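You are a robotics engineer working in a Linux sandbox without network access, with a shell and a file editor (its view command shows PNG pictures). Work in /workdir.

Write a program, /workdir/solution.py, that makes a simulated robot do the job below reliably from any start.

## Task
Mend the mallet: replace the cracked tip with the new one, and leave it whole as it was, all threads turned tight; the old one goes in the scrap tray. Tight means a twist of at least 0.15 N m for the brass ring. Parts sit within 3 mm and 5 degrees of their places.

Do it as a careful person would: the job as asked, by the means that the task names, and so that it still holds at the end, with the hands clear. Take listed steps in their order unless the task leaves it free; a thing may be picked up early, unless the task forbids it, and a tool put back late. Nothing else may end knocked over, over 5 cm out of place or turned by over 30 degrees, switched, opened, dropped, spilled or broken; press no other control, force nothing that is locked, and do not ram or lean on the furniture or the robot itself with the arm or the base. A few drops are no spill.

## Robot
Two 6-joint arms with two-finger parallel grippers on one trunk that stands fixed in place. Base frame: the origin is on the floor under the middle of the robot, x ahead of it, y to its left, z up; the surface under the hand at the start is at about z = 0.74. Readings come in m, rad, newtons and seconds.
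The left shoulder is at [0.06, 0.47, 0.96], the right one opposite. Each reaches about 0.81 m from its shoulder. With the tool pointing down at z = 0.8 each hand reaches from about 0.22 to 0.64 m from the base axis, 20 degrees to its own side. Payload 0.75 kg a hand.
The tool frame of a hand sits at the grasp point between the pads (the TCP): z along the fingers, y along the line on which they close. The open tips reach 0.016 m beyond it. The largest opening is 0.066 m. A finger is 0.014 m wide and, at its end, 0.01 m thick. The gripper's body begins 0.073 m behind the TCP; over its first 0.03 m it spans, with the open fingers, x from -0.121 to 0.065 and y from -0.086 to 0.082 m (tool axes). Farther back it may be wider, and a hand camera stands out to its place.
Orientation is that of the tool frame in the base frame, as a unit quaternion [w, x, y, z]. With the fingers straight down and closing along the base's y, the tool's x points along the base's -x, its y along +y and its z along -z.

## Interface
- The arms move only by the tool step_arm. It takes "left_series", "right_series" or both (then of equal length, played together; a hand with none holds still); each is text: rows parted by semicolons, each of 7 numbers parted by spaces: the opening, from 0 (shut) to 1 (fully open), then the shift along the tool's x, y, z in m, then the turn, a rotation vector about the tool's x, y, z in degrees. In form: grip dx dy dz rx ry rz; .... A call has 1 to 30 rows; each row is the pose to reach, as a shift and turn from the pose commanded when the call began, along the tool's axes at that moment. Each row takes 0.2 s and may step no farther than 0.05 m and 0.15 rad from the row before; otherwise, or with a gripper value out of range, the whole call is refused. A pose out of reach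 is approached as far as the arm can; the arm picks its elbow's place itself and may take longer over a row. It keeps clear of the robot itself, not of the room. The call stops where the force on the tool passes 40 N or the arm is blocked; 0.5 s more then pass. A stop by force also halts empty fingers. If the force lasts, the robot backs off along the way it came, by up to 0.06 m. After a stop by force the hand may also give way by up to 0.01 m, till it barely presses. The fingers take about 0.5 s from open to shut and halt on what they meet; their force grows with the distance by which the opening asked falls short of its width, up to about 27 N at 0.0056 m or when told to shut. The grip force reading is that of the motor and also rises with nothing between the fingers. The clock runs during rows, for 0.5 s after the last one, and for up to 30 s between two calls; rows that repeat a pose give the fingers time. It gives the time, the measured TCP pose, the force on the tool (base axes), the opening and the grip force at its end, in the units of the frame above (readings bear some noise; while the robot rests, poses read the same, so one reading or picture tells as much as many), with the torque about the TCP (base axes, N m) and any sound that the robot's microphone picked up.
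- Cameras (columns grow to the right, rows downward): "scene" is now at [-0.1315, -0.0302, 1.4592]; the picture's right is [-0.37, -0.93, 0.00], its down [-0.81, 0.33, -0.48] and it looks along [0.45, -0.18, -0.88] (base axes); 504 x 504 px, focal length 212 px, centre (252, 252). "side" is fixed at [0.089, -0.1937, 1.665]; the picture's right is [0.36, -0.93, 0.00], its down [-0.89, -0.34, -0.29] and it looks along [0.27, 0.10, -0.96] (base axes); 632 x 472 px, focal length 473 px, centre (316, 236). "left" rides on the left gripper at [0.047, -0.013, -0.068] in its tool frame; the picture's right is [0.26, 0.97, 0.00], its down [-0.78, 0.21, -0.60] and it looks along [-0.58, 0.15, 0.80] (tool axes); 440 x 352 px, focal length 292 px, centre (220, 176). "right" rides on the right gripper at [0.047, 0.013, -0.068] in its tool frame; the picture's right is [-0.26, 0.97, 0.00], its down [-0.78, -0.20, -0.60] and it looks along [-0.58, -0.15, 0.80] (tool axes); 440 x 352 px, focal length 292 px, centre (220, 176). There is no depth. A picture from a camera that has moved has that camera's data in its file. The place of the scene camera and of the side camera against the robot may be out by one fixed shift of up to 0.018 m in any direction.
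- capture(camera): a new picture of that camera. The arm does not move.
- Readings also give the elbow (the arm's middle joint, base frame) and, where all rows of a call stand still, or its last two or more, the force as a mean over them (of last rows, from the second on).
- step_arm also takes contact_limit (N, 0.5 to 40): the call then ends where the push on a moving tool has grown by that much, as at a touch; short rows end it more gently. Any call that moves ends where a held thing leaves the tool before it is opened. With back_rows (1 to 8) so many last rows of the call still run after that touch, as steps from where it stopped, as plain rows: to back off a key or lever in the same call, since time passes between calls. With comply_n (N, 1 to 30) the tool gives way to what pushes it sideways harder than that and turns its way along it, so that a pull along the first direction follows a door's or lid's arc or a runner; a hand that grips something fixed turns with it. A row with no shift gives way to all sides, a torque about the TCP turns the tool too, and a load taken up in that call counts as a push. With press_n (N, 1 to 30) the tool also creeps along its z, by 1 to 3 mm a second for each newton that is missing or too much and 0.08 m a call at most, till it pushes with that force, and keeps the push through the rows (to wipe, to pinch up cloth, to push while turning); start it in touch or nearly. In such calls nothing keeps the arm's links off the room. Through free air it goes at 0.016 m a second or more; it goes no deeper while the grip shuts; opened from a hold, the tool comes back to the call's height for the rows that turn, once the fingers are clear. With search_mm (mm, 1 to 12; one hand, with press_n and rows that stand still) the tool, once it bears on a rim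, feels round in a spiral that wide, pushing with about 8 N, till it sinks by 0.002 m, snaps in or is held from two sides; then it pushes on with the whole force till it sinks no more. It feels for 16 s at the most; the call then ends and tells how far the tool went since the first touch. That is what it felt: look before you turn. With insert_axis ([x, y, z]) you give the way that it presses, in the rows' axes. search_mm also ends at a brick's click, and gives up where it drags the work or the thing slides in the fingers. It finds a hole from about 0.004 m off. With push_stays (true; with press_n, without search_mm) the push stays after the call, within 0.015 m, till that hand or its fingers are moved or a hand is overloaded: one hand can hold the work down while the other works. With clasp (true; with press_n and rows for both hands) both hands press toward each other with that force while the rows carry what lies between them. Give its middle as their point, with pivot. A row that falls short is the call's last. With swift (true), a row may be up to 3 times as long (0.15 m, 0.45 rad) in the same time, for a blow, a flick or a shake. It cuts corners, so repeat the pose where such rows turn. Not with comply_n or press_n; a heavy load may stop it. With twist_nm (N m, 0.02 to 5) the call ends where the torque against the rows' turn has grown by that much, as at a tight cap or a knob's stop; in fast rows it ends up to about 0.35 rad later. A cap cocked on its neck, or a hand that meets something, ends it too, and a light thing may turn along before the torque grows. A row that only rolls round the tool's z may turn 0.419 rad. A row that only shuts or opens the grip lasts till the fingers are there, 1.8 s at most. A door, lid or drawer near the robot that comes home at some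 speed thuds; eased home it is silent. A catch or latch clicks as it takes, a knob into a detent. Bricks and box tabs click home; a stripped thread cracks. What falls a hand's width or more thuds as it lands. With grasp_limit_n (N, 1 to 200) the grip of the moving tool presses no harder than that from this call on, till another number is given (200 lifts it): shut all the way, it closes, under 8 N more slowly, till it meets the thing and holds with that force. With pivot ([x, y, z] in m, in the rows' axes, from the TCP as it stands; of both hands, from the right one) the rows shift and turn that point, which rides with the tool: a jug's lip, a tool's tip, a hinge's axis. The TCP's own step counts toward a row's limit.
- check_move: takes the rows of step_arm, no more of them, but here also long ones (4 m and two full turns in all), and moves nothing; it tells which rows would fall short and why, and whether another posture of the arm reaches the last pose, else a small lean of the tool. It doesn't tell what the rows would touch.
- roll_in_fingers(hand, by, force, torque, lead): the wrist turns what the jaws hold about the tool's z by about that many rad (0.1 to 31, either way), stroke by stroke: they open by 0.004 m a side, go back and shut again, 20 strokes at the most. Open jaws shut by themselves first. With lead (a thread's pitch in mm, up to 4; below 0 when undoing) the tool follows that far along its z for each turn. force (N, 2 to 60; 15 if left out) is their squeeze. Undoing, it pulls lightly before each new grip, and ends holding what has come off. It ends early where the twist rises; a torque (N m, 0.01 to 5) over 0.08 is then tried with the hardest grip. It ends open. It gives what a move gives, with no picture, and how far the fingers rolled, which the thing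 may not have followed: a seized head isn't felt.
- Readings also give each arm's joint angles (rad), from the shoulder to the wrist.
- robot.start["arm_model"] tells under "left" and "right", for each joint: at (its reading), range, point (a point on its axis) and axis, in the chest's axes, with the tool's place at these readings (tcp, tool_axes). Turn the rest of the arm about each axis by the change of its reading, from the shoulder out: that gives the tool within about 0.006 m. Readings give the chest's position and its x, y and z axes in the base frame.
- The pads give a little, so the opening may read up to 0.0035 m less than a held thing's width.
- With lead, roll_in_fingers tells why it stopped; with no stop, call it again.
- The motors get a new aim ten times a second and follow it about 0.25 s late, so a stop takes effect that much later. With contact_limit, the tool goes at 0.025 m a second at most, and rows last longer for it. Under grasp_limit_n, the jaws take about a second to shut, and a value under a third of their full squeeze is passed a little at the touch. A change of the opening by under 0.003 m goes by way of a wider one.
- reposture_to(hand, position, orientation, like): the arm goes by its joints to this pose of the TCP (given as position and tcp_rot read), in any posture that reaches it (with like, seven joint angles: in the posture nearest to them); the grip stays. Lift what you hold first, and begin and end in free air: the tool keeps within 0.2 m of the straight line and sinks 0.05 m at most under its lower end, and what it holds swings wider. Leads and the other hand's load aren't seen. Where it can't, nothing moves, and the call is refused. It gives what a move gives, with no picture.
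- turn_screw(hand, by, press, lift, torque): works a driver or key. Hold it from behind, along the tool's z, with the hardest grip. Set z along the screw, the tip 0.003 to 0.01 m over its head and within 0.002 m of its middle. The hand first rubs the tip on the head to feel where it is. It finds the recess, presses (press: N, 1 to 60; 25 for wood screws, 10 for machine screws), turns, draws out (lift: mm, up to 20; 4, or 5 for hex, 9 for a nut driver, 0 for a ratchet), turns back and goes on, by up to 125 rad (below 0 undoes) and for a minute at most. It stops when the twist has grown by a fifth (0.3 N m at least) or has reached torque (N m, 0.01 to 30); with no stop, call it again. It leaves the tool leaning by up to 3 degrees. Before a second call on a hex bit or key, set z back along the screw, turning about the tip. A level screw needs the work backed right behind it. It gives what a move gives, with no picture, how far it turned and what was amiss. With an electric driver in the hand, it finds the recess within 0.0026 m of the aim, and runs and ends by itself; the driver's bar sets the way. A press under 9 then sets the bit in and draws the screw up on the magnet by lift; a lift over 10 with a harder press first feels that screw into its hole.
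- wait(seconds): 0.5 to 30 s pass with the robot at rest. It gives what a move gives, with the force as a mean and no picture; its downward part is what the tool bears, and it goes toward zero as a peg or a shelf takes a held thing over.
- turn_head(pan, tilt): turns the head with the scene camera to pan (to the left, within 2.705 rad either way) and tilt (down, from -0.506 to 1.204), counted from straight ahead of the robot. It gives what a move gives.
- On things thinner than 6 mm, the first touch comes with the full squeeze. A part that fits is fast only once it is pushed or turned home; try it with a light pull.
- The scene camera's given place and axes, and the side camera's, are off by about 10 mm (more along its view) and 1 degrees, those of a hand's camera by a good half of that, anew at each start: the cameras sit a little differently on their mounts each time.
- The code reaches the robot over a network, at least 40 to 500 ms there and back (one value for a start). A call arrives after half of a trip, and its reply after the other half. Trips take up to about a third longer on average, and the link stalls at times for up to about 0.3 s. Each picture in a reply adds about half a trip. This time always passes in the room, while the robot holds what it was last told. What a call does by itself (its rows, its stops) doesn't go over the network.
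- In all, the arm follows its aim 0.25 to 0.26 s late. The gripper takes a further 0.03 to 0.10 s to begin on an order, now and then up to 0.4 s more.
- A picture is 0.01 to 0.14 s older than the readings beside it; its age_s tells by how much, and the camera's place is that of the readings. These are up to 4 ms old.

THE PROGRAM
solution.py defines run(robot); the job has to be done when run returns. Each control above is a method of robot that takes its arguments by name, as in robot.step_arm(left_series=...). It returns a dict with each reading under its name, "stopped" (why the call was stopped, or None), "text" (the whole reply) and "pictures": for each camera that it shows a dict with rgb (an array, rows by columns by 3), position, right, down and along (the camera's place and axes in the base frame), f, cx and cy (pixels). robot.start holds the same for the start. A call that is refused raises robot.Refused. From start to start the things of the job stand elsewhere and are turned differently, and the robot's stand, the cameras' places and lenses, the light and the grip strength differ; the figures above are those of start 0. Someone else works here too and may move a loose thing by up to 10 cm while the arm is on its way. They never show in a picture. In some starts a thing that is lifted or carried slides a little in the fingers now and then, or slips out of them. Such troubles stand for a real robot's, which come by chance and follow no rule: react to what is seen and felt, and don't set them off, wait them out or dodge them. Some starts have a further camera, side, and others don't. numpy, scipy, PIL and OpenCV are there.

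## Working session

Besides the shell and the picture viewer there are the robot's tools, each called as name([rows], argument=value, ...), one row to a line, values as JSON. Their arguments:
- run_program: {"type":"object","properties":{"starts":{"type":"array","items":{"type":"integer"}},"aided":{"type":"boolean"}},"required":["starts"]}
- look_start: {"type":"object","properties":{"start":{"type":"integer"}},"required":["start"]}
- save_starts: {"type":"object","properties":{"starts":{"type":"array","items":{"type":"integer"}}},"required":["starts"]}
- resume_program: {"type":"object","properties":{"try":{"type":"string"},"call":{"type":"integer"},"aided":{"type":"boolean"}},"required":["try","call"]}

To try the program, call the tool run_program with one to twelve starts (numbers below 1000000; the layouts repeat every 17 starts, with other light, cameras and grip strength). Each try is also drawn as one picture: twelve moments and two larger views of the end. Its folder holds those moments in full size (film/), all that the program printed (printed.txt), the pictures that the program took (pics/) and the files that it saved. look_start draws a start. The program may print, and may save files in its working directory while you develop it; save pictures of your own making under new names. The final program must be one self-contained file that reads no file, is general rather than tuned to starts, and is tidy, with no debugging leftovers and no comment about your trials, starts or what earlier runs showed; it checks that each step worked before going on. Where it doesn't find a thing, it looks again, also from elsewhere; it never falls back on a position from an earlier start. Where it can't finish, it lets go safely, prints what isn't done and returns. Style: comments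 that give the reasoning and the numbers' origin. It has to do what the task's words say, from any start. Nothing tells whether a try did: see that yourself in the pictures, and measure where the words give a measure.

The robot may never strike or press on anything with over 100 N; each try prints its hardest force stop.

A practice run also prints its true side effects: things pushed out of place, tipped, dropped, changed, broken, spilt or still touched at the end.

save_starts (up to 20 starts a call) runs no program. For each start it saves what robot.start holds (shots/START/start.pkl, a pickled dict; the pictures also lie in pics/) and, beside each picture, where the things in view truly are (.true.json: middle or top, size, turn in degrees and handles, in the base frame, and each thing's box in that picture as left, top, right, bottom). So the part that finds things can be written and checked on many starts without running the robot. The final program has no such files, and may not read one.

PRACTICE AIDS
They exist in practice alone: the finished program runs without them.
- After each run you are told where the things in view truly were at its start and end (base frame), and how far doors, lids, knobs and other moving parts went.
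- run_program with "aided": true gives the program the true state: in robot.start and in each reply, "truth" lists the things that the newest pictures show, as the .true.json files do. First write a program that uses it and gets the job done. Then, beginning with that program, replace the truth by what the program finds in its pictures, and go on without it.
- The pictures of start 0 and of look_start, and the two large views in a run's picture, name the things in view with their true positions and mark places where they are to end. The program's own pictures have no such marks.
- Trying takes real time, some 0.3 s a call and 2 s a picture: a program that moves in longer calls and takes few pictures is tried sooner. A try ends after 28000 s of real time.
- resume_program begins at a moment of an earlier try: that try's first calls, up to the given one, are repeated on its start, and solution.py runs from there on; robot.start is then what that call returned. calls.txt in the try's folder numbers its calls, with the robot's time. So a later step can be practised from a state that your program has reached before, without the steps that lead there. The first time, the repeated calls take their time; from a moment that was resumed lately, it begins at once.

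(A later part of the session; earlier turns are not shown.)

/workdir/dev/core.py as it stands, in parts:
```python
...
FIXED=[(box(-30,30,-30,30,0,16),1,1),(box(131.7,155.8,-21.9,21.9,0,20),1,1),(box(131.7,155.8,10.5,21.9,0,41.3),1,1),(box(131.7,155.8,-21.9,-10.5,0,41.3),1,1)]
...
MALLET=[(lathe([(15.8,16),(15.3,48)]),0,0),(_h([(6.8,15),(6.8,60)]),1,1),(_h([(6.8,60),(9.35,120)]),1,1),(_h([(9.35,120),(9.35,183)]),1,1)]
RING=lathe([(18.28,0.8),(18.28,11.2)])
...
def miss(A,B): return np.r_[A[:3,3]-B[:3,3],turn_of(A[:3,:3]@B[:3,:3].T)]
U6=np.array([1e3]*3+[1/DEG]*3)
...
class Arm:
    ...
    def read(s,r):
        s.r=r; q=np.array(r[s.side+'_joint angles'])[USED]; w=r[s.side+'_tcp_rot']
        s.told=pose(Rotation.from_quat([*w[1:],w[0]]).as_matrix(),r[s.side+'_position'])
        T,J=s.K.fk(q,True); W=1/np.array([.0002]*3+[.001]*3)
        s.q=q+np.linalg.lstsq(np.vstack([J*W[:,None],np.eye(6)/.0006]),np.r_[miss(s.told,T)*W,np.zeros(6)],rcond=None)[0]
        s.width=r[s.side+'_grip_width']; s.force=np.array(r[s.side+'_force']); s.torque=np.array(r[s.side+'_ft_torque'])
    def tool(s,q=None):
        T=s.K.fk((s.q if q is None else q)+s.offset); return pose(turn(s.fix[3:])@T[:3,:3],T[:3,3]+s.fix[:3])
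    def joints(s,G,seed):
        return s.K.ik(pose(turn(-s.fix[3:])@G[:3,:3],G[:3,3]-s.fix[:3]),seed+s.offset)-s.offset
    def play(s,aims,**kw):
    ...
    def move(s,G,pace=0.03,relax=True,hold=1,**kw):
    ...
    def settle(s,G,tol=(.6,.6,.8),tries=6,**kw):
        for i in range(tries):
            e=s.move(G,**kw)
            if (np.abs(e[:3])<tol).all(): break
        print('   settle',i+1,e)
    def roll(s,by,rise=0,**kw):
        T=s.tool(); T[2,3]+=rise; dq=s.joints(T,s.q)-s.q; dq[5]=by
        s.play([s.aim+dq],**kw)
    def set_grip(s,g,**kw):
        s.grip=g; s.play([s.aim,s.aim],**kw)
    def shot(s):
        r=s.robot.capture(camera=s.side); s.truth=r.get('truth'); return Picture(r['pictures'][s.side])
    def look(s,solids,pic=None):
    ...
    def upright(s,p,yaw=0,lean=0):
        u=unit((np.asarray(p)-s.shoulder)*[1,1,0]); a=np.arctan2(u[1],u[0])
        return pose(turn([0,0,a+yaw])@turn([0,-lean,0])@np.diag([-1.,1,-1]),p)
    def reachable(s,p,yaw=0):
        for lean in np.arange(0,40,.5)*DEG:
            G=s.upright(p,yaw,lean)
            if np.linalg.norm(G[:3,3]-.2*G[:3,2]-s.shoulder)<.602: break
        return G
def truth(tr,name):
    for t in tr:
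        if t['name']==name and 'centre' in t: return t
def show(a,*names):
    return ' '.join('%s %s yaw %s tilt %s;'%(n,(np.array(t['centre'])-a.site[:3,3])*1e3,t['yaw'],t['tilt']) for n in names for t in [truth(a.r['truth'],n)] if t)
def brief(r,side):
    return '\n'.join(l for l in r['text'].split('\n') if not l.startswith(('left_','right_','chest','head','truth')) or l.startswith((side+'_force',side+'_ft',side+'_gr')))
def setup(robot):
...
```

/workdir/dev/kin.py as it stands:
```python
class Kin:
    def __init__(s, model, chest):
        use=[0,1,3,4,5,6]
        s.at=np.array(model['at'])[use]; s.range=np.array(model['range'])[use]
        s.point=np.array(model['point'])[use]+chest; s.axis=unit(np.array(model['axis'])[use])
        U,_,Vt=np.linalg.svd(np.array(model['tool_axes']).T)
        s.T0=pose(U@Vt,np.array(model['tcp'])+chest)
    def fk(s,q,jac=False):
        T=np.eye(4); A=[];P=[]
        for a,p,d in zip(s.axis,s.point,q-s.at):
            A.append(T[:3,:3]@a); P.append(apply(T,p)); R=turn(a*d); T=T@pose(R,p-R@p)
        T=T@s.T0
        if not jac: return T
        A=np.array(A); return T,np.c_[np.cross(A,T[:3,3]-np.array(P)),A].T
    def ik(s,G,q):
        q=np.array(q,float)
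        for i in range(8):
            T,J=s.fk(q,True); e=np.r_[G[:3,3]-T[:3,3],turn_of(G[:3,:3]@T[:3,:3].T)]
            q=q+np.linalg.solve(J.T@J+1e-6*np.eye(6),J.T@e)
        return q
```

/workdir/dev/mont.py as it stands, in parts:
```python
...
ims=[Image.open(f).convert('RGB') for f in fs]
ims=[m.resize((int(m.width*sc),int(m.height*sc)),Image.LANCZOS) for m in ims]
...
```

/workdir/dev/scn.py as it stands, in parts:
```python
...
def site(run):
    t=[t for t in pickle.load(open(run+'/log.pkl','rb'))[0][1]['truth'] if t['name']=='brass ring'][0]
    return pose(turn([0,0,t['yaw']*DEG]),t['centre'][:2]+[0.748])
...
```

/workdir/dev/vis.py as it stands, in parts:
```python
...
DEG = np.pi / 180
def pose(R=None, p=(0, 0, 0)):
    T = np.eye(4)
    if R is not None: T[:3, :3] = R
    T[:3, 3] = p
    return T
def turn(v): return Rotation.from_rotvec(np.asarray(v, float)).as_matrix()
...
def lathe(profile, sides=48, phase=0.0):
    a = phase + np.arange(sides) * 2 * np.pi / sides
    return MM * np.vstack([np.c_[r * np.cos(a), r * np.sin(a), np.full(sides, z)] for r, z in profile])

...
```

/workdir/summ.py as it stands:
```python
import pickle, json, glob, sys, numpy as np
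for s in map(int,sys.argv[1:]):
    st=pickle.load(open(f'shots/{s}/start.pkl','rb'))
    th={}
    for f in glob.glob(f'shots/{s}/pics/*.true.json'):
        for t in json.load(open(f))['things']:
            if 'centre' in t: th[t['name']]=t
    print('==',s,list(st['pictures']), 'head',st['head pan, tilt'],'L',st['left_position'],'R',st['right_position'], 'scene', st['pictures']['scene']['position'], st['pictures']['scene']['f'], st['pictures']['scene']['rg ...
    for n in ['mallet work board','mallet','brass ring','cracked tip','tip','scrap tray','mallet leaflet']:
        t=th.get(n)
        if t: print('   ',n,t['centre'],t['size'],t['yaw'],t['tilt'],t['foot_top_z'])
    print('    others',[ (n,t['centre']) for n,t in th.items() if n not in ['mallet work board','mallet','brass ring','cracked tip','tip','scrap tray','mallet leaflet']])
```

View /workdir/tmp/m1.png

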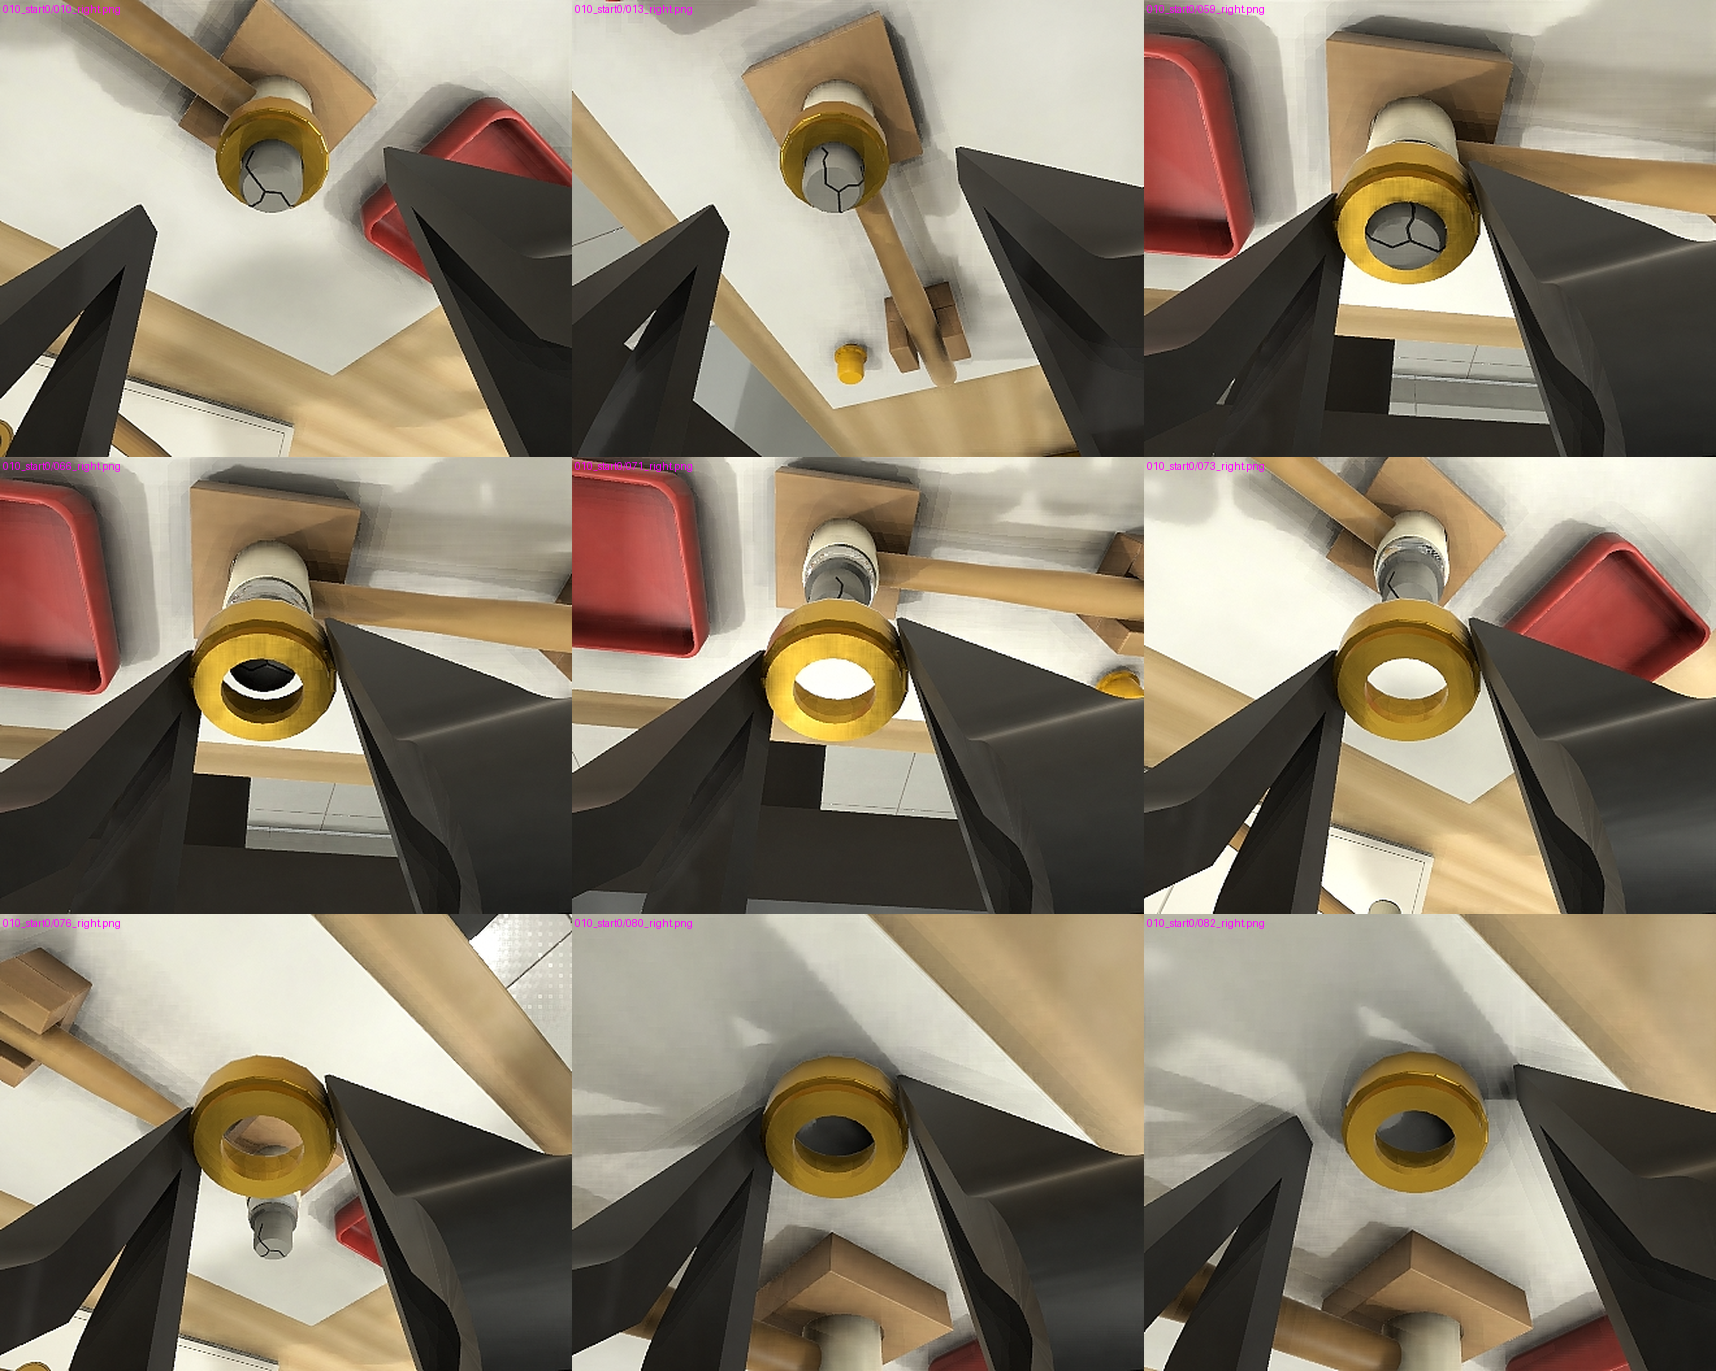

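View /workdir/tmp/m2.png

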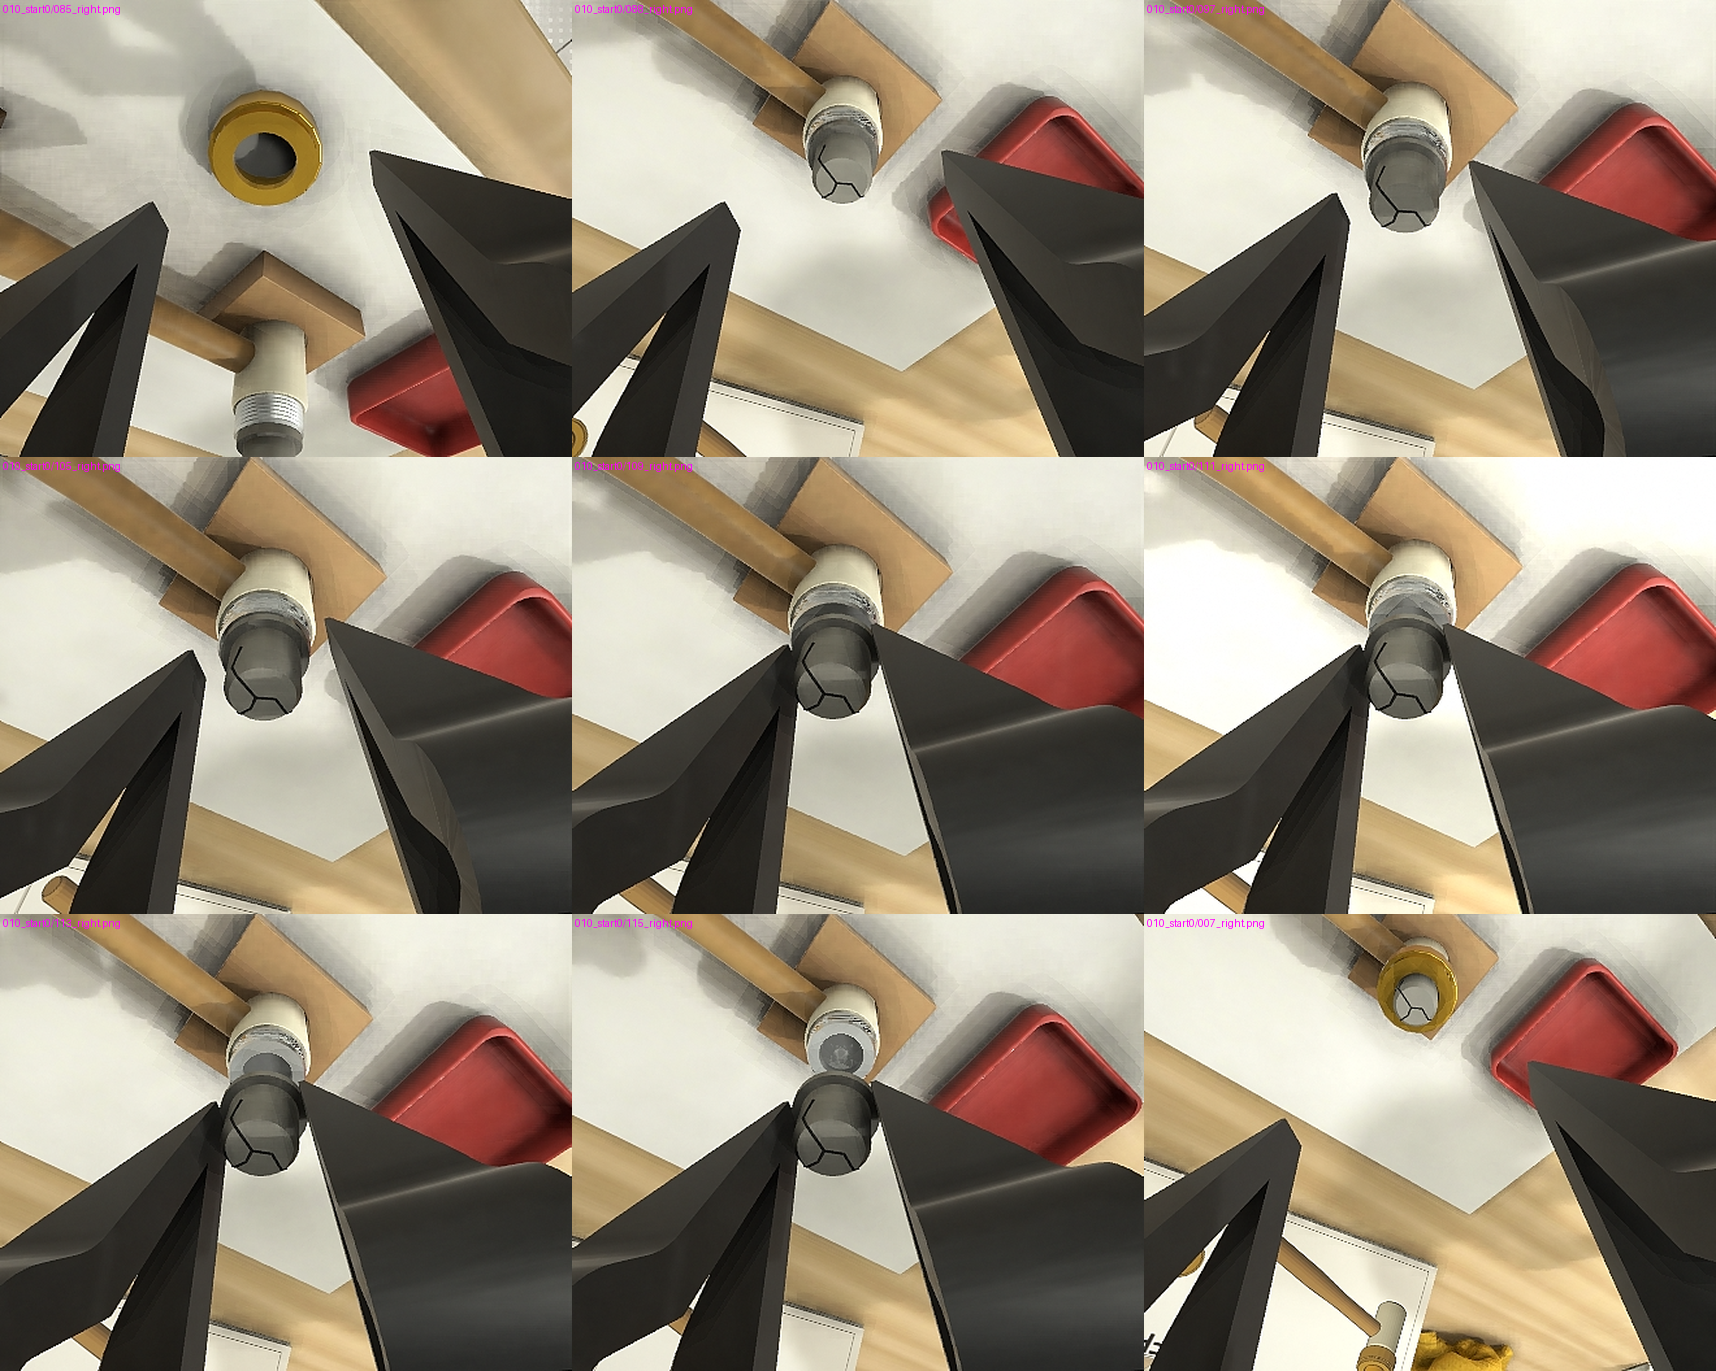

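```bash
cd /workdir; cat dev/mont.py; ls runs/002_start15/pics; cat > tmp/crop.py <<'E'
import sys,cv2,numpy as np
out=sys.argv[1]; ims=[]
for a in sys.argv[2:]:
    f,x,y,r=a.split(','); x,y,r=int(x),int(y),int(r)
    im=cv2.imread(f); im=cv2.copyMakeBorder(im,r,r,r,r,cv2.BORDER_CONSTANT)
    ims.append(cv2.resize(im[y:y+2*r,x:x+2*r],(560,560),interpolation=cv2.INTER_CUBIC))
while len(ims)%3: ims.append(ims[0]*0)
cv2.imwrite(out,np.vstack([np.hstack(ims[i:i+3]) for i in range(0,len(ims),3)]))
E
P=runs/010_start0/pics; python3 tmp/crop.py tmp/m1.png $P/115_right.png,203,140,70 $P/113_right.png,203,140,70 $P/085_right.png,207,310,50 $P/013_right.png,215,280,30 $P/105_right.png,205,150,70 $P/082_right.png,208,160,70; cat runs/010_start0/pics/000_right.json | head -c 1500; python3 summ.py 0 15
```

```text
import sys
from PIL import Image, ImageDraw
out=sys.argv[1]; cols=int(sys.argv[2]); sc=float(sys.argv[3]); fs=sys.argv[4:]
ims=[Image.open(f).convert('RGB') for f in fs]
ims=[m.resize((int(m.width*sc),int(m.height*sc)),Image.LANCZOS) for m in ims]
w=max(m.width for m in ims); h=max(m.height for m in ims)
W=Image.new('RGB',(w*cols,h*((len(ims)+cols-1)//cols)))
for i,m in enumerate(ims):
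    ImageDraw.Draw(m).text((3,3),'/'.join(fs[i].split('/')[-3::2]),fill=(255,0,255))
    W.paste(m,(w*(i%cols),h*(i//cols)))
W.save(out)
000_left.json
000_left.png
000_right.json
000_right.png
000_scene.json
000_scene.png
000_side.json
000_side.png
{"position": [0.3664, -0.2843, 1.1027], "right": [0.2524, 0.9675, -0.0135], "down": [0.7876, -0.1973, 0.5837], "along": [0.5621, -0.158, -0.8118], "f": 291.6, "cx": 220.0, "cy": 176.0, "age_s": 0.078}== 0 ['scene', 'right', 'left', 'side'] head [-0.38, 1.066] L [0.3527, 0.0184, 0.9974] R [0.4121, -0.2976, 1.0343] scene [-0.1315 -0.0302  1.4592] 211.9 (504, 504, 3) 291.6 (352, 440, 3) [-0.0, 0.0, 0.9601]
    mallet work board [0.38, -0.12, 0.765] [0.42, 0.26, 0.05] -90.0 0 [0.74, 0.79]
    mallet [0.36, -0.167, 0.777] [0.204, 0.03, 0.058] -90.0 0 [0.748, 0.806]
    brass ring [0.36, -0.08, 0.805] [0.037, 0.037, 0.014] -90.0 0 [0.798, 0.812]
    cracked tip [0.36, -0.08, 0.813] [0.024, 0.024, 0.024] -90.0 0 [0.801, 0.825]
    tip [0.297, -0.254, 0.76] [0.024, 0.024, 0.024] 160.0 0 [0.748, 0.772]
    scrap tray [0.34, 0.03, 0.759] [0.085, 0.085, 0.022] -90.0 0 [0.748, 0.77]
    mallet leaflet [0.723, -0.072, 0.873] [0.42, 0.193, 0.265] -83.0 0 [0.74, 1.005]
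    others [('folded yellow t-shirt', [0.38, -0.601, 0.75])]
== 15 ['scene', 'right', 'left', 'side'] head [0.187, 0.824] L [0.3258, 0.1381, 1.0566] R [0.379, -0.1735, 0.9793] scene [-0.1069  0.019   1.4817] 199.0 (504, 504, 3) 291.6 (352, 440, 3) [0.0001, 0.0001, 0.96]
    mallet work board [0.43, -0.02, 0.765] [0.42, 0.26, 0.05] -90.0 0 [0.74, 0.79]
    mallet [0.41, -0.067, 0.777] [0.204, 0.03, 0.058] -90.0 0 [0.748, 0.806]
    brass ring [0.41, 0.02, 0.805] [0.037, 0.037, 0.014] -90.0 0 [0.798, 0.812]
    cracked tip [0.41, 0.02, 0.813] [0.024, 0.024, 0.024] -90.0 0 [0.801, 0.825]
    tip [0.272, -0.032, 0.751] [0.024, 0.024, 0.024] -97.0 100 [0.732, 0.769]
    scrap tray [0.453, 0.104, 0.759] [0.085, 0.085, 0.022] -19.0 0 [0.748, 0.77]
    mallet leaflet [0.735, -0.029, 0.873] [0.42, 0.193, 0.265] -93.0 0 [0.74, 1.005]
    others [('folded yellow t-shirt', [0.43, -0.501, 0.75])]
```

View /workdir/tmp/m1.png

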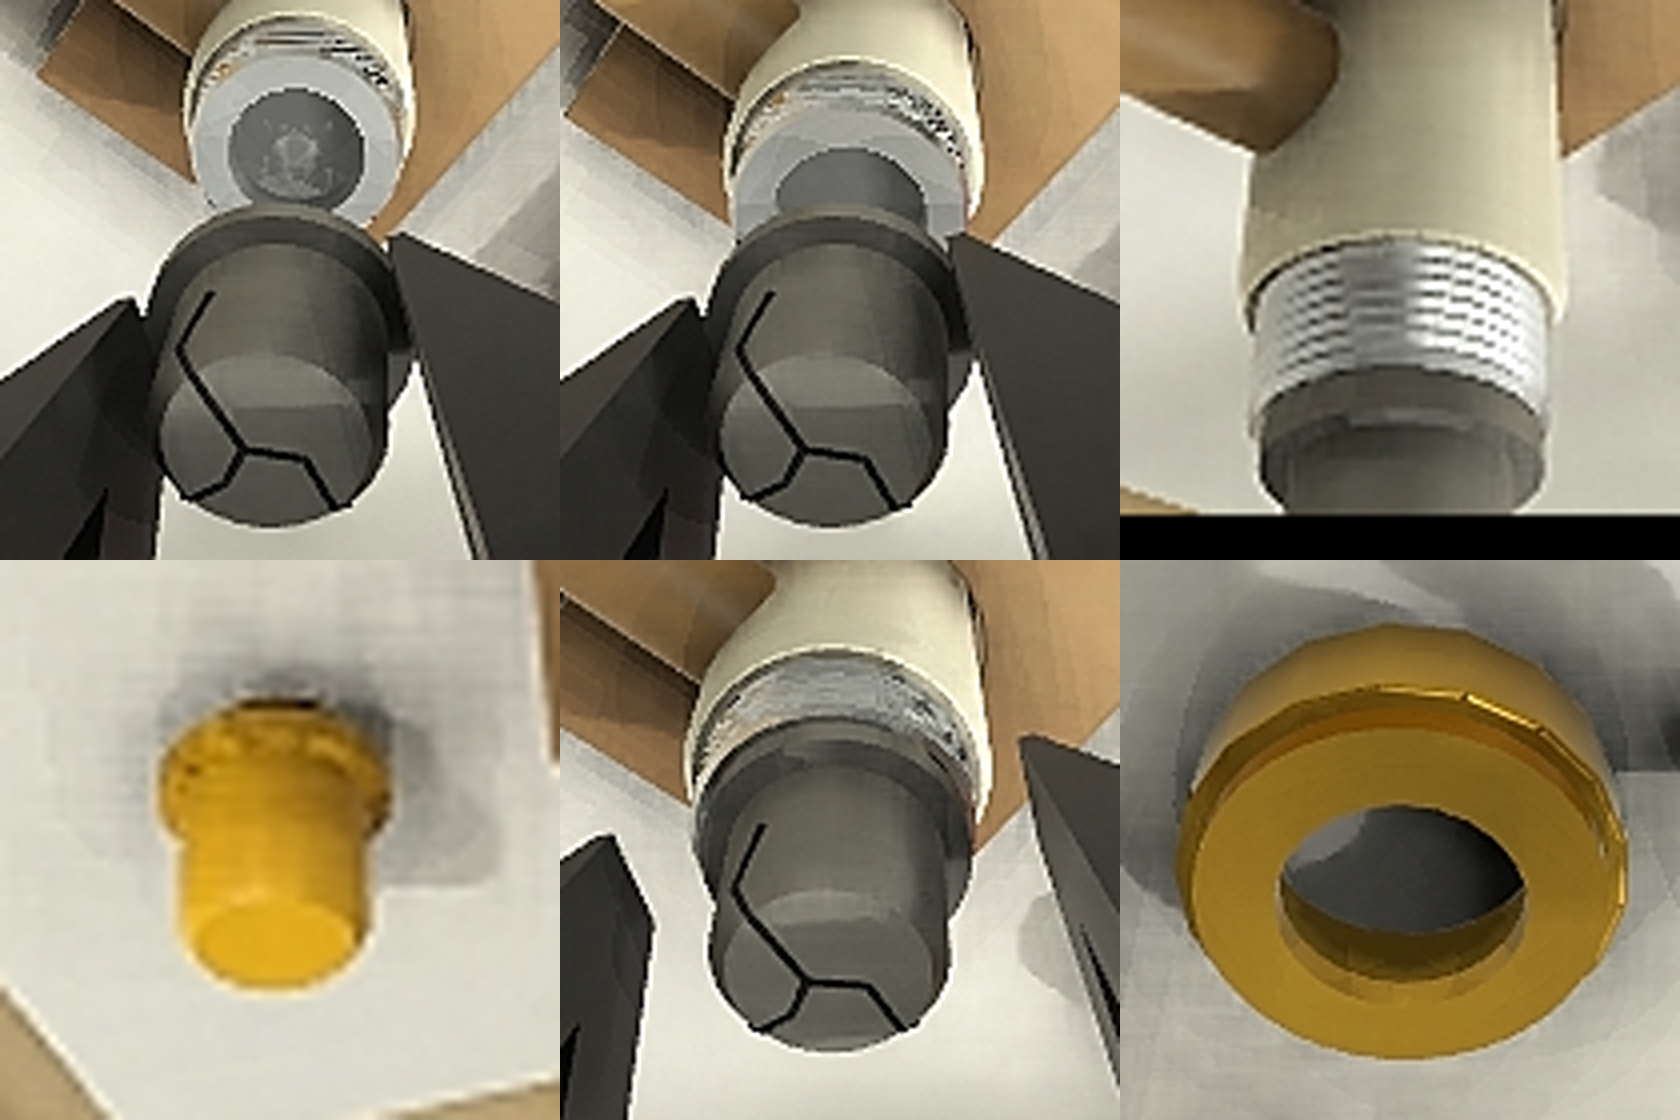

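```bash
cd /workdir; cat > dev/e6.py <<'E'
def run(robot):
    a,b,top,pic=setup(robot)
    tr=robot.start['truth']; tip=np.array(truth(tr,'tip')['centre']); tray=np.array(truth(tr,'scrap tray')['centre'])
    S=FIXED+MALLET+[(RING+[0,0,.05],1,1),(lathe([(9.9,62),(9.8,76)]),0,1)]
    a.look(S,pic)
    a.move(a.reachable(top+[0,0,.1])); a.look(S)
    a.move(a.reachable(top+[0,0,.1],-2.6)); a.look(S)
    z=.065
    for k in range(4):
        a.settle(a.upright(top+[0,0,z],-2.6),tries=3,tol=(.8,.8,1))
        a.set_grip(0)
        a.roll(-5.2,0.0012); print(k,a.torque[2],show(a,'brass ring','mallet'))
        z+=.0012
        if k<3: a.set_grip(.8); a.roll(5.2)
    for dz in (.008,.02,.04):
        a.move(a.upright(top+[0,0,z+dz],2.6))
    a.move(a.upright(top+[0,0,z+.05],0)); a.shot()
    spot=top+[-.07,-.06,0]
    a.move(a.upright(spot+[0,0,z+.05])); a.move(a.upright(spot+[0,0,.025]))
    a.move(a.upright(spot+[0,0,.015]),pace=.004); a.set_grip(.9); print(a.force,show(a,'brass ring'))
    a.move(a.upright(spot+[0,0,.12]))
    off=pose(None,[-.003,0,0])
    a.move(a.upright(top+[0,0,.11])); a.look(FIXED+MALLET); a.set_grip(.55)
    a.settle(a.upright(top+[0,0,.081])@off,tries=3); a.look(FIXED+MALLET); a.set_grip(0); print(a.width,show(a,'cracked tip'))
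    a.move(a.upright(top+[0,0,.095])@off,pace=.005);a.move(a.upright(top+[0,0,.12])@off); a.look(FIXED+MALLET); print(a.force,show(a,'cracked tip','mallet'))
    a.move(a.reachable(np.r_[tray[:2],.748+.12])); a.shot()
    a.move(a.reachable(np.r_[tray[:2],.752+.029]),pace=.015); a.set_grip(.5); a.shot(); print(show(a,'cracked tip'))
    a.move(a.reachable(np.r_[tray[:2],.748+.13])); a.shot()
    for yaw in (-1.5,0,1.5):
        a.move(a.upright(top+[0,0,.1],yaw)); a.look(FIXED+MALLET)
    a.move(a.upright(top+[0,0,.13]))
    a.move(a.reachable(np.r_[tip[:2],.748+.13])); a.look(FIXED+MALLET); print(a.qual,a.innov)
    tip=np.array(truth(a.r['truth'],'tip')['centre'])
    a.move(a.reachable(np.r_[tip[:2],.748+.06])); a.shot()
    a.settle(a.reachable(np.r_[tip[:2],.748+.028])@off,tries=3); a.shot(); a.set_grip(0); a.shot(); print(a.width,show(a,'tip'))
    a.move(a.reachable(np.r_[tip[:2],.748+.13])); a.shot()
    a.move(a.upright(top+[0,0,.12])@off); a.look(FIXED+MALLET)
    a.settle(a.upright(top+[0,0,.09])@off); a.look(FIXED+MALLET); print(show(a,'tip','mallet'))
    print('before',miss(a.tool(),a.upright(top))*U6, 'aim-q',(a.aim-a.q)*1e3)
    a.play([a.aim,a.aim],press_n=8,search_mm=4); print(brief(a.r,a.side))
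    print('after',miss(a.tool(),a.upright(top))*U6, 'aim-q',(a.aim-a.q)*1e3); a.look(FIXED+MALLET); print(show(a,'tip','mallet'))
    a.set_grip(.55); print('open',miss(a.tool(),a.upright(top))*U6, 'aim-q',(a.aim-a.q)*1e3); a.look(FIXED+MALLET); print(show(a,'tip','mallet'))
    a.move(a.upright(top+[0,0,.12])); print('up',miss(a.tool(),a.upright(top))*U6, 'aim-q',(a.aim-a.q)*1e3); a.look(FIXED+MALLET); print(show(a,'tip','mallet'))
E
cat dev/vis.py dev/kin.py dev/core.py dev/e6.py > solution.py
```

```text
(no output)
```

run_program(starts=[0], aided=true)

```text
start 0: the program ran to its end; ended at 199 s after 99 calls; force stops 0; side effects: none; picture: runs/011_start0/film.png
truly, at the start (base frame, m): tip middle [0.297, -0.254, 0.76], turned 160.0 degrees; brass ring middle [0.36, -0.08, 0.805], turned -90.0 degrees; cracked tip middle [0.36, -0.08, 0.813], turned -90.0 degrees; scrap tray top [0.34, 0.03, 0.752], turned -90.0 degrees; scrap tray middle [0.34, 0.03, 0.759], turned -90.0 degrees; mallet middle [0.36, -0.167, 0.777], turned -90.0 degrees; mallet work board middle [0.38, -0.12, 0.765], turned -90.0 degrees; folded yellow t-shirt middle [0.37, -0.605, 0.771], turned -89.0 degrees; mallet leaflet middle [0.723, -0.072, 0.873], turned -83.0 degrees; folded yellow t-shirt middle [0.38, -0.601, 0.75], turned -91.0 degrees
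truly, at the end (base frame, m): tip middle [0.359, -0.082, 0.813], turned 173.0 degrees; brass ring middle [0.291, -0.139, 0.755], turned -125.0 degrees; cracked tip middle [0.337, 0.025, 0.764], turned -84.0 degrees; scrap tray top [0.34, 0.029, 0.752], turned -90.0 degrees; mallet middle [0.36, -0.168, 0.777], turned -90.0 degrees; mallet work board middle [0.38, -0.121, 0.765], turned -90.0 degrees; scrap tray middle [0.34, 0.029, 0.759], turned -90.0 degrees; black two-by-four brick middle [0.37, 0.479, 0.746], turned -88.0 degrees; black two-by-four brick middle [0.324, 0.514, 0.746], turned 88.0 degrees; black two-by-four brick middle [0.274, 0.512, 0.746], turned -90.0 degrees; black two-by-four brick middle [0.376, 0.545, 0.746], turned 86.0 degrees; black two-by-six brick middle [0.324, 0.591, 0.746], turned -91.0 degrees; black two-by-six brick middle [0.274, 0.588, 0.746], turned 92.0 degrees; yellow two-by-two brick middle [0.373, 0.603, 0.746], turned 95.0 degrees; mallet leaflet middle [0.723, -0.072, 0.873], turned -83.0 degrees; white base plate middle [0.33, 0.729, 0.742], turned -88.0 degrees
right mount 0.9120370370370371 [ 6.82  6.32 -3.56 -0.18 -0.17 -0.36]
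   settle 3 [ 0.67 -1.72 -0.23 -0.40 -0.15  0.39]
0 -0.19 brass ring [ 1.00  0.00 58.00] yaw -152.0 tilt 0; mallet [  1.00 -87.00  29.00] yaw -90.0 tilt 0;
   settle 1 [-0.14  0.16 -0.18 -0.03 -0.03  0.12]
1 -0.14 brass ring [ 0.00 -1.00 59.00] yaw 146.0 tilt 0; mallet [  0.00 -87.00  29.00] yaw -90.0 tilt 0;
   settle 3 [ 0.74 -1.17 -0.02 -0.12 -0.13 -0.20]
2 -0.14 brass ring [ 0.00 -1.00 61.00] yaw 83.0 tilt 0; mallet [  0.00 -87.00  29.00] yaw -90.0 tilt 0;
   settle 1 [ 0.00  0.16  0.55 -0.13  0.06 -0.19]
3 -0.07 brass ring [ 0.00  0.00 62.00] yaw 21.0 tilt 1; mallet [  0.00 -87.00  29.00] yaw -90.0 tilt 0;
[1.10 1.30 0.30] brass ring [-69.00 -59.00   7.00] yaw -125.0 tilt 0;
   settle 3 [ 1.49  1.35  1.60  0.40 -0.23 -0.10]
0.0177 cracked tip [ 0.00 -1.00 65.00] yaw -92.0 tilt 0;
[ 0.60  2.00 -0.50] cracked tip [  0.00  -1.00 103.00] yaw -92.0 tilt 0; mallet [  0.00 -87.00  29.00] yaw -90.0 tilt 0;
cracked tip [-23.00 105.00  16.00] yaw -84.0 tilt 0;
0.9578313253012049 [-0.98 -0.66 -0.48  0.55 -0.25 -0.07]
   settle 2 [ 0.49  0.59  0.03  0.08  0.01 -0.40]
0.0171 tip [ -64.00 -173.00   12.00] yaw 161.0 tilt 0;
   settle 5 [ 0.09 -0.55 -0.75 -0.11 -0.01 -0.02]
tip [-1.00 -2.00 72.00] yaw 171.0 tilt 0; mallet [  0.00 -87.00  29.00] yaw -90.0 tilt 0;
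before [ 1.86  1.81 88.40 -0.29  0.02 -0.23] aim-q [ -0.01 -10.49  -0.04  11.89   1.24  -3.02]
time_s: 194.8
right_force: [-3.1, -4.2, 10.5]
right_ft_torque: [0.15, -0.04, 0.08]
right_grip_width: 0.0176
right_grasp_force: 27.0
right joints allow a turn about the tool's z of: [2.967, -2.967]
the right tool went since the first touch: [-0.0031, -0.0039, -0.0054]
after [ 1.58  1.57 80.73  1.67 -1.19 -0.01] aim-q [  1.51   3.13 -54.14   7.26  81.58   4.44]
tip [-1.00 -2.00 65.00] yaw 173.0 tilt 0; mallet [  0.00 -88.00  29.00] yaw -90.0 tilt 0;
open [ 2.18  2.56 80.85  1.84 -1.09  0.34] aim-q [  1.32   3.19 -54.39   7.38  83.41   4.38]
tip [-1.00 -2.00 65.00] yaw 173.0 tilt 0; mallet [  0.00 -88.00  29.00] yaw -90.0 tilt 0;
up [-3.57 -5.79 98.83  0.33 -0.35  0.06] aim-q [  0.57 -13.20 -70.53  12.37  83.80  -1.41]
tip [-1.00 -2.00 65.00] yaw 173.0 tilt 0; mallet [  0.00 -88.00  29.00] yaw -90.0 tilt 0;
```

```bash
cd /workdir; cat > dev/e7.py <<'E'
def run(robot):
    t=truth(robot.start['truth'],'brass ring'); site=pose(turn([0,0,t['yaw']*DEG]),t['centre'][:2]+[.748])
    A={s:Arm(robot,s,site) for s in ('left','right')}
    a,b=sorted(A.values(),key=lambda a:np.linalg.norm(a.shoulder-site[:3,3]))
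    b.move(b.upright([0.32,b.sign*0.40,1.02])); a.read(b.r); top=site[:3,3]
    a.move(a.reachable(top+[0,0,.14]))
    rng=np.random.default_rng(0)
    band=np.array([.0055,.013,.009,.006,.005,.006]); mid=np.array([0,-.010,0.002,0,0,0.])
    q0=a.q.copy()
    for name,amps in (('none',[]),('fast',[(-1)**k*v for k,v in enumerate(np.linspace(2,.6,10))]),('slow',[(-1)**k*v for k,v in enumerate(np.linspace(1.6,.6,6)) for _ in (0,1)]),('small',[(-1)**k*.9 for k in range(12)]),('wait',[0]*20)):
        E=[]
        for i in range(8):
            q=a.joints(a.reachable(top+[0,0,.14]+rng.uniform(-.01,.01,3)),q0)
            a.play([q+mid]*2+[q+mid+band*v for v in amps]+[q+mid])
            E.append(np.r_[(a.aim-a.q)*1e3,miss(a.tool(),a.K.fk(q))[:3]*1e3])
        print(name,'mean',np.mean(E,0),'std',np.std(E,0))
    for j in range(5):
        q=q0+mid; a.play([q-np.eye(6)[j]*.04,q-np.eye(6)[j]*.04,q]); o=[]
        for d in (0,0,1,1,1,1,2,2,-2,-2,-2,-2,-2,-2,-2,-2,-2,-2,-2,-2,-2):
            before=a.q[j]; a.play([a.aim+np.eye(6)[j]*d*1e-3]); o.append('%d:%.1f/%.1f'%(d,(a.q[j]-before)*1e3,(a.aim-a.q)[j]*1e3))
        print(j,' '.join(o))
E
cat dev/vis.py dev/kin.py dev/core.py dev/e7.py > solution.py
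```

```text
(no output)
```

run_program(starts=[0,5], aided=true)

```text
start 0: the program ran to its end; ended at 236 s after 152 calls; force stops 0; side effects: none; picture: runs/012_start0/film.png
truly, at the start (base frame, m): tip middle [0.297, -0.254, 0.76], turned 160.0 degrees; brass ring middle [0.36, -0.08, 0.805], turned -90.0 degrees; cracked tip middle [0.36, -0.08, 0.813], turned -90.0 degrees; scrap tray top [0.34, 0.03, 0.752], turned -90.0 degrees; scrap tray middle [0.34, 0.03, 0.759], turned -90.0 degrees; mallet middle [0.36, -0.167, 0.777], turned -90.0 degrees; mallet work board middle [0.38, -0.12, 0.765], turned -90.0 degrees; folded yellow t-shirt middle [0.37, -0.605, 0.771], turned -89.0 degrees; mallet leaflet middle [0.723, -0.072, 0.873], turned -83.0 degrees; folded yellow t-shirt middle [0.38, -0.601, 0.75], turned -91.0 degrees
truly, at the end (base frame, m): tip middle [0.297, -0.254, 0.76], turned 160.0 degrees; brass ring middle [0.36, -0.08, 0.805], turned -90.0 degrees; cracked tip middle [0.36, -0.08, 0.813], turned -90.0 degrees; scrap tray top [0.34, 0.03, 0.752], turned -90.0 degrees; mallet middle [0.36, -0.167, 0.777], turned -90.0 degrees; mallet work board middle [0.38, -0.12, 0.765], turned -90.0 degrees; scrap tray middle [0.34, 0.03, 0.759], turned -90.0 degrees; black two-by-four brick middle [0.37, 0.479, 0.746], turned -88.0 degrees; black two-by-four brick middle [0.324, 0.514, 0.746], turned 88.0 degrees; black two-by-four brick middle [0.274, 0.512, 0.746], turned -90.0 degrees; black two-by-four brick middle [0.376, 0.545, 0.746], turned 86.0 degrees; black two-by-six brick middle [0.324, 0.591, 0.746], turned -91.0 degrees; black two-by-six brick middle [0.274, 0.588, 0.746], turned 92.0 degrees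; yellow two-by-two brick middle [0.373, 0.603, 0.746], turned 95.0 degrees; mallet leaflet middle [0.723, -0.072, 0.873], turned -83.0 degrees; white base plate middle [0.33, 0.729, 0.742], turned -88.0 degrees
none mean [  0.60 -12.70   5.64   8.15  -6.33  -1.71   1.29  -1.37  -0.27] std [4.64 9.27 9.93 1.27 2.70 0.95 1.30 3.23 4.63]
fast mean [ -1.33 -11.52   3.62  10.23  -3.14  -3.69   0.86  -0.99  -0.27] std [1.35 2.57 1.46 1.07 1.76 2.97 0.69 0.34 0.96]
slow mean [-0.17 -9.45  2.39 12.06 -1.76 -3.69  1.63 -1.49  0.39] std [1.10 1.28 3.44 0.91 2.63 1.16 0.58 0.62 0.91]
small mean [  0.25 -12.02   4.49  11.41  -3.29  -2.17   1.79  -1.45  -0.27] std [3.50 4.97 3.91 1.15 3.18 2.07 1.49 1.27 2.56]
wait mean [  3.89 -10.28   3.98   8.30  -3.59   0.49   2.72  -2.19   0.44] std [3.53 9.64 7.33 1.16 4.05 1.58 1.73 1.05 3.68]
0 0:0.1/1.4 0:0.1/1.4 1:0.1/2.3 1:-0.1/3.4 1:-0.0/4.4 1:0.1/5.3 2:0.3/7.1 2:2.1/7.0 -2:1.0/4.0 -2:-0.2/2.2 -2:0.0/0.2 -2:-0.0/-1.8 -2:-0.3/-3.5 -2:-0.0/-5.5 -2:-0.9/-6.6 -2:-2.3/-6.4 -2:-1.4/-7.0 -2:-4.3/-4.7 -2:-0.1/-6.7 -2:-3.2/-5.5 -2:-1.2/-6.3
1 0:0.2/2.9 0:0.1/2.8 1:1.4/2.4 1:0.3/3.1 1:0.2/4.0 1:0.4/4.6 2:-0.5/7.0 2:3.4/5.6 -2:0.7/2.9 -2:-0.0/0.9 -2:0.3/-1.3 -2:0.4/-3.8 -2:0.4/-6.2 -2:-0.2/-8.0 -2:0.0/-10.0 -2:-0.5/-11.5 -2:0.7/-14.2 -2:-0.4/-15.8 -2:-0.6/-17.2 -2:-0.2/-19.1 -2:-2.4/-18.7
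2 0:2.6/-2.5 0:0.1/-2.6 1:0.1/-1.6 1:0.2/-0.8 1:0.1/0.1 1:0.0/1.1 2:0.1/3.0 2:3.2/1.8 -2:0.3/-0.5 -2:-0.1/-2.4 -2:-0.4/-4.0 -2:-0.0/-6.0 -2:-4.4/-3.6 -2:-4.1/-1.5 -2:0.2/-3.7 -2:-0.4/-5.3 -2:-4.7/-2.6 -2:-3.7/-0.9 -2:-3.2/0.4 -2:0.0/-1.7 -2:-2.0/-1.7
3 0:6.8/8.3 0:0.0/8.2 1:0.0/9.2 1:0.0/10.2 1:0.0/11.2 1:-0.0/12.2 2:3.8/10.4 2:0.0/12.4 -2:-0.2/10.6 -2:0.1/8.5 -2:0.0/6.5 -2:0.0/4.5 -2:-9.8/12.3 -2:0.0/10.3 -2:-0.2/8.5 -2:0.0/6.5 -2:0.0/4.5 -2:-0.0/2.5 -2:-11.2/11.7 -2:0.0/9.7 -2:-0.2/7.9
4 0:1.6/-1.3 0:0.1/-1.4 1:-0.0/-0.3 1:0.2/0.5 1:-0.1/1.6 1:0.0/2.5 2:4.4/0.1 2:4.3/-2.3 -2:0.0/-4.3 -2:2.0/-8.3 -2:0.0/-10.3 -2:-0.1/-12.2 -2:-0.1/-14.2 -2:-0.0/-16.2 -2:-10.7/-7.5 -2:-0.0/-9.4 -2:0.0/-11.4 -2:-1.5/-12.0 -2:0.0/-14.0 -2:-0.1/-15.9 -2:-12.0/-5.9

start 5: the program ran to its end; ended at 253 s after 152 calls; force stops 0; side effects: none; picture: runs/012_start5/film.png
truly, at the start (base frame, m): tip middle [0.458, -0.025, 0.76], turned -27.0 degrees; brass ring middle [0.41, 0.02, 0.805], turned -90.0 degrees; cracked tip middle [0.41, 0.02, 0.813], turned -90.0 degrees; scrap tray top [0.322, -0.035, 0.752], turned 6.0 degrees; scrap tray middle [0.322, -0.035, 0.759], turned 6.0 degrees; mallet middle [0.41, -0.067, 0.777], turned -90.0 degrees; mallet work board middle [0.43, -0.02, 0.765], turned -90.0 degrees
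truly, at the end (base frame, m): tip middle [0.458, -0.025, 0.76], turned -27.0 degrees; brass ring middle [0.41, 0.02, 0.805], turned -90.0 degrees; cracked tip middle [0.41, 0.02, 0.813], turned -90.0 degrees; scrap tray top [0.322, -0.035, 0.752], turned 6.0 degrees; mallet middle [0.41, -0.067, 0.777], turned -90.0 degrees; mallet work board middle [0.43, -0.02, 0.765], turned -90.0 degrees; scrap tray middle [0.322, -0.035, 0.759], turned 6.0 degrees; folded yellow t-shirt middle [0.42, -0.505, 0.771], turned -89.0 degrees; folded yellow t-shirt middle [0.43, -0.501, 0.75], turned -91.0 degrees; mallet leaflet middle [0.778, -0.037, 0.873], turned -89.0 degrees
none mean [  3.32 -21.60  32.08  -0.11 -21.05  -0.39   2.25   0.15   2.42] std [ 2.71 11.60 15.37  0.11  9.96  1.77  1.12  1.55  6.39]
fast mean [ -0.25 -15.25   8.34   0.68  -6.73  -0.96  -0.24   0.30  -1.11] std [0.51 6.05 5.16 1.04 6.39 1.33 0.53 0.28 3.55]
slow mean [  0.56 -13.20  13.09   0.64  -7.23  -0.21   0.77  -0.26   1.49] std [1.29 3.75 8.63 0.91 4.46 1.55 0.90 0.92 1.08]
small mean [ -0.94 -19.18  13.10   1.89  -6.70  -2.06   0.02  -0.29  -1.93] std [ 1.32  5.56 11.25  1.65  5.68  0.84  0.62  0.98  2.34]
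wait mean [  0.47 -16.99   9.59   0.60  -5.57  -0.87   0.31   0.20  -1.64] std [ 3.21 11.37  7.67  0.89  4.55  0.18  1.37  1.23  5.11]
0 0:0.7/2.4 0:0.0/2.4 1:-0.0/3.4 1:0.1/4.3 1:0.1/5.2 1:0.1/6.1 2:2.0/6.1 2:4.1/4.0 -2:-0.0/2.1 -2:0.2/-0.1 -2:-0.1/-2.0 -2:-0.1/-3.9 -2:-1.8/-4.1 -2:-0.8/-5.3 -2:-3.8/-3.5 -2:-2.3/-3.2 -2:-0.4/-4.8 -2:-3.6/-3.3 -2:-1.4/-3.9 -2:-2.1/-3.8 -2:-1.9/-3.9
1 0:0.8/-6.0 0:0.2/-6.2 1:-0.4/-4.8 1:0.2/-4.0 1:-0.4/-2.6 1:0.8/-2.4 2:1.7/-2.1 2:1.3/-1.4 -2:-0.1/-3.3 -2:0.1/-5.4 -2:0.0/-7.5 -2:0.0/-9.5 -2:0.4/-11.9 -2:-0.2/-13.7 -2:0.2/-15.9 -2:0.1/-18.0 -2:-0.2/-19.7 -2:-0.3/-21.5 -2:-0.2/-23.3 -2:-1.0/-24.3 -2:0.0/-26.3
2 0:1.0/16.2 0:1.6/14.6 1:0.0/15.6 1:10.8/5.7 1:0.5/6.3 1:0.0/7.2 2:-9.2/18.4 2:0.1/20.3 -2:1.5/16.8 -2:-0.4/15.2 -2:-6.6/19.7 -2:-1.4/19.2 -2:7.0/10.2 -2:-0.3/8.4 -2:-0.1/6.5 -2:0.0/4.5 -2:-1.3/3.8 -2:-12.5/14.3 -2:-13.9/26.2 -2:-2.1/26.3 -2:8.7/15.6
3 0:-0.5/5.3 0:0.0/5.3 1:-0.0/6.3 1:0.0/7.3 1:0.0/8.3 1:0.0/9.2 2:12.6/-1.4 2:0.0/0.6 -2:-0.4/-1.0 -2:-0.0/-3.0 -2:-3.6/-1.4 -2:-1.3/-2.0 -2:-0.1/-4.0 -2:-3.8/-2.2 -2:0.0/-4.2 -2:-0.0/-6.2 -2:-6.8/-1.3 -2:-0.0/-3.3 -2:-0.3/-5.1 -2:-3.0/-4.1 -2:-4.0/-2.1
4 0:-0.3/7.8 0:0.6/7.2 1:0.1/8.1 1:6.8/2.3 1:0.0/3.2 1:11.6/-7.4 2:1.9/-7.3 2:-0.3/-5.0 -2:0.3/-7.2 -2:2.1/-11.3 -2:3.5/-16.8 -2:1.3/-20.1 -2:-15.7/-6.5 -2:-0.0/-8.4 -2:-0.4/-10.0 -2:7.9/-19.9 -2:0.1/-22.0 -2:1.4/-25.3 -2:-22.5/-4.8 -2:0.0/-6.8 -2:4.8/-13.7
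```

```bash
cd /workdir; ls runs/011_start0/pics/*.png | xargs -n1 basename | tr '\n' ' '; P=runs/011_start0/pics; python3 dev/mont.py tmp/m1.png 4 1.0 $(ls $P/*_right.png | tail -16)
```

```text
000_left.png 000_right.png 000_scene.png 000_side.png 005_right.png 007_right.png 010_right.png 013_right.png 059_right.png 068_right.png 074_right.png 079_right.png 081_right.png 084_right.png 087_right.png 089_right.png 092_right.png 094_right.png 098_right.png 100_right.png 103_right.png 106_right.png 108_right.png 110_right.png 117_right.png 120_right.png 122_right.png 124_right.png 
```

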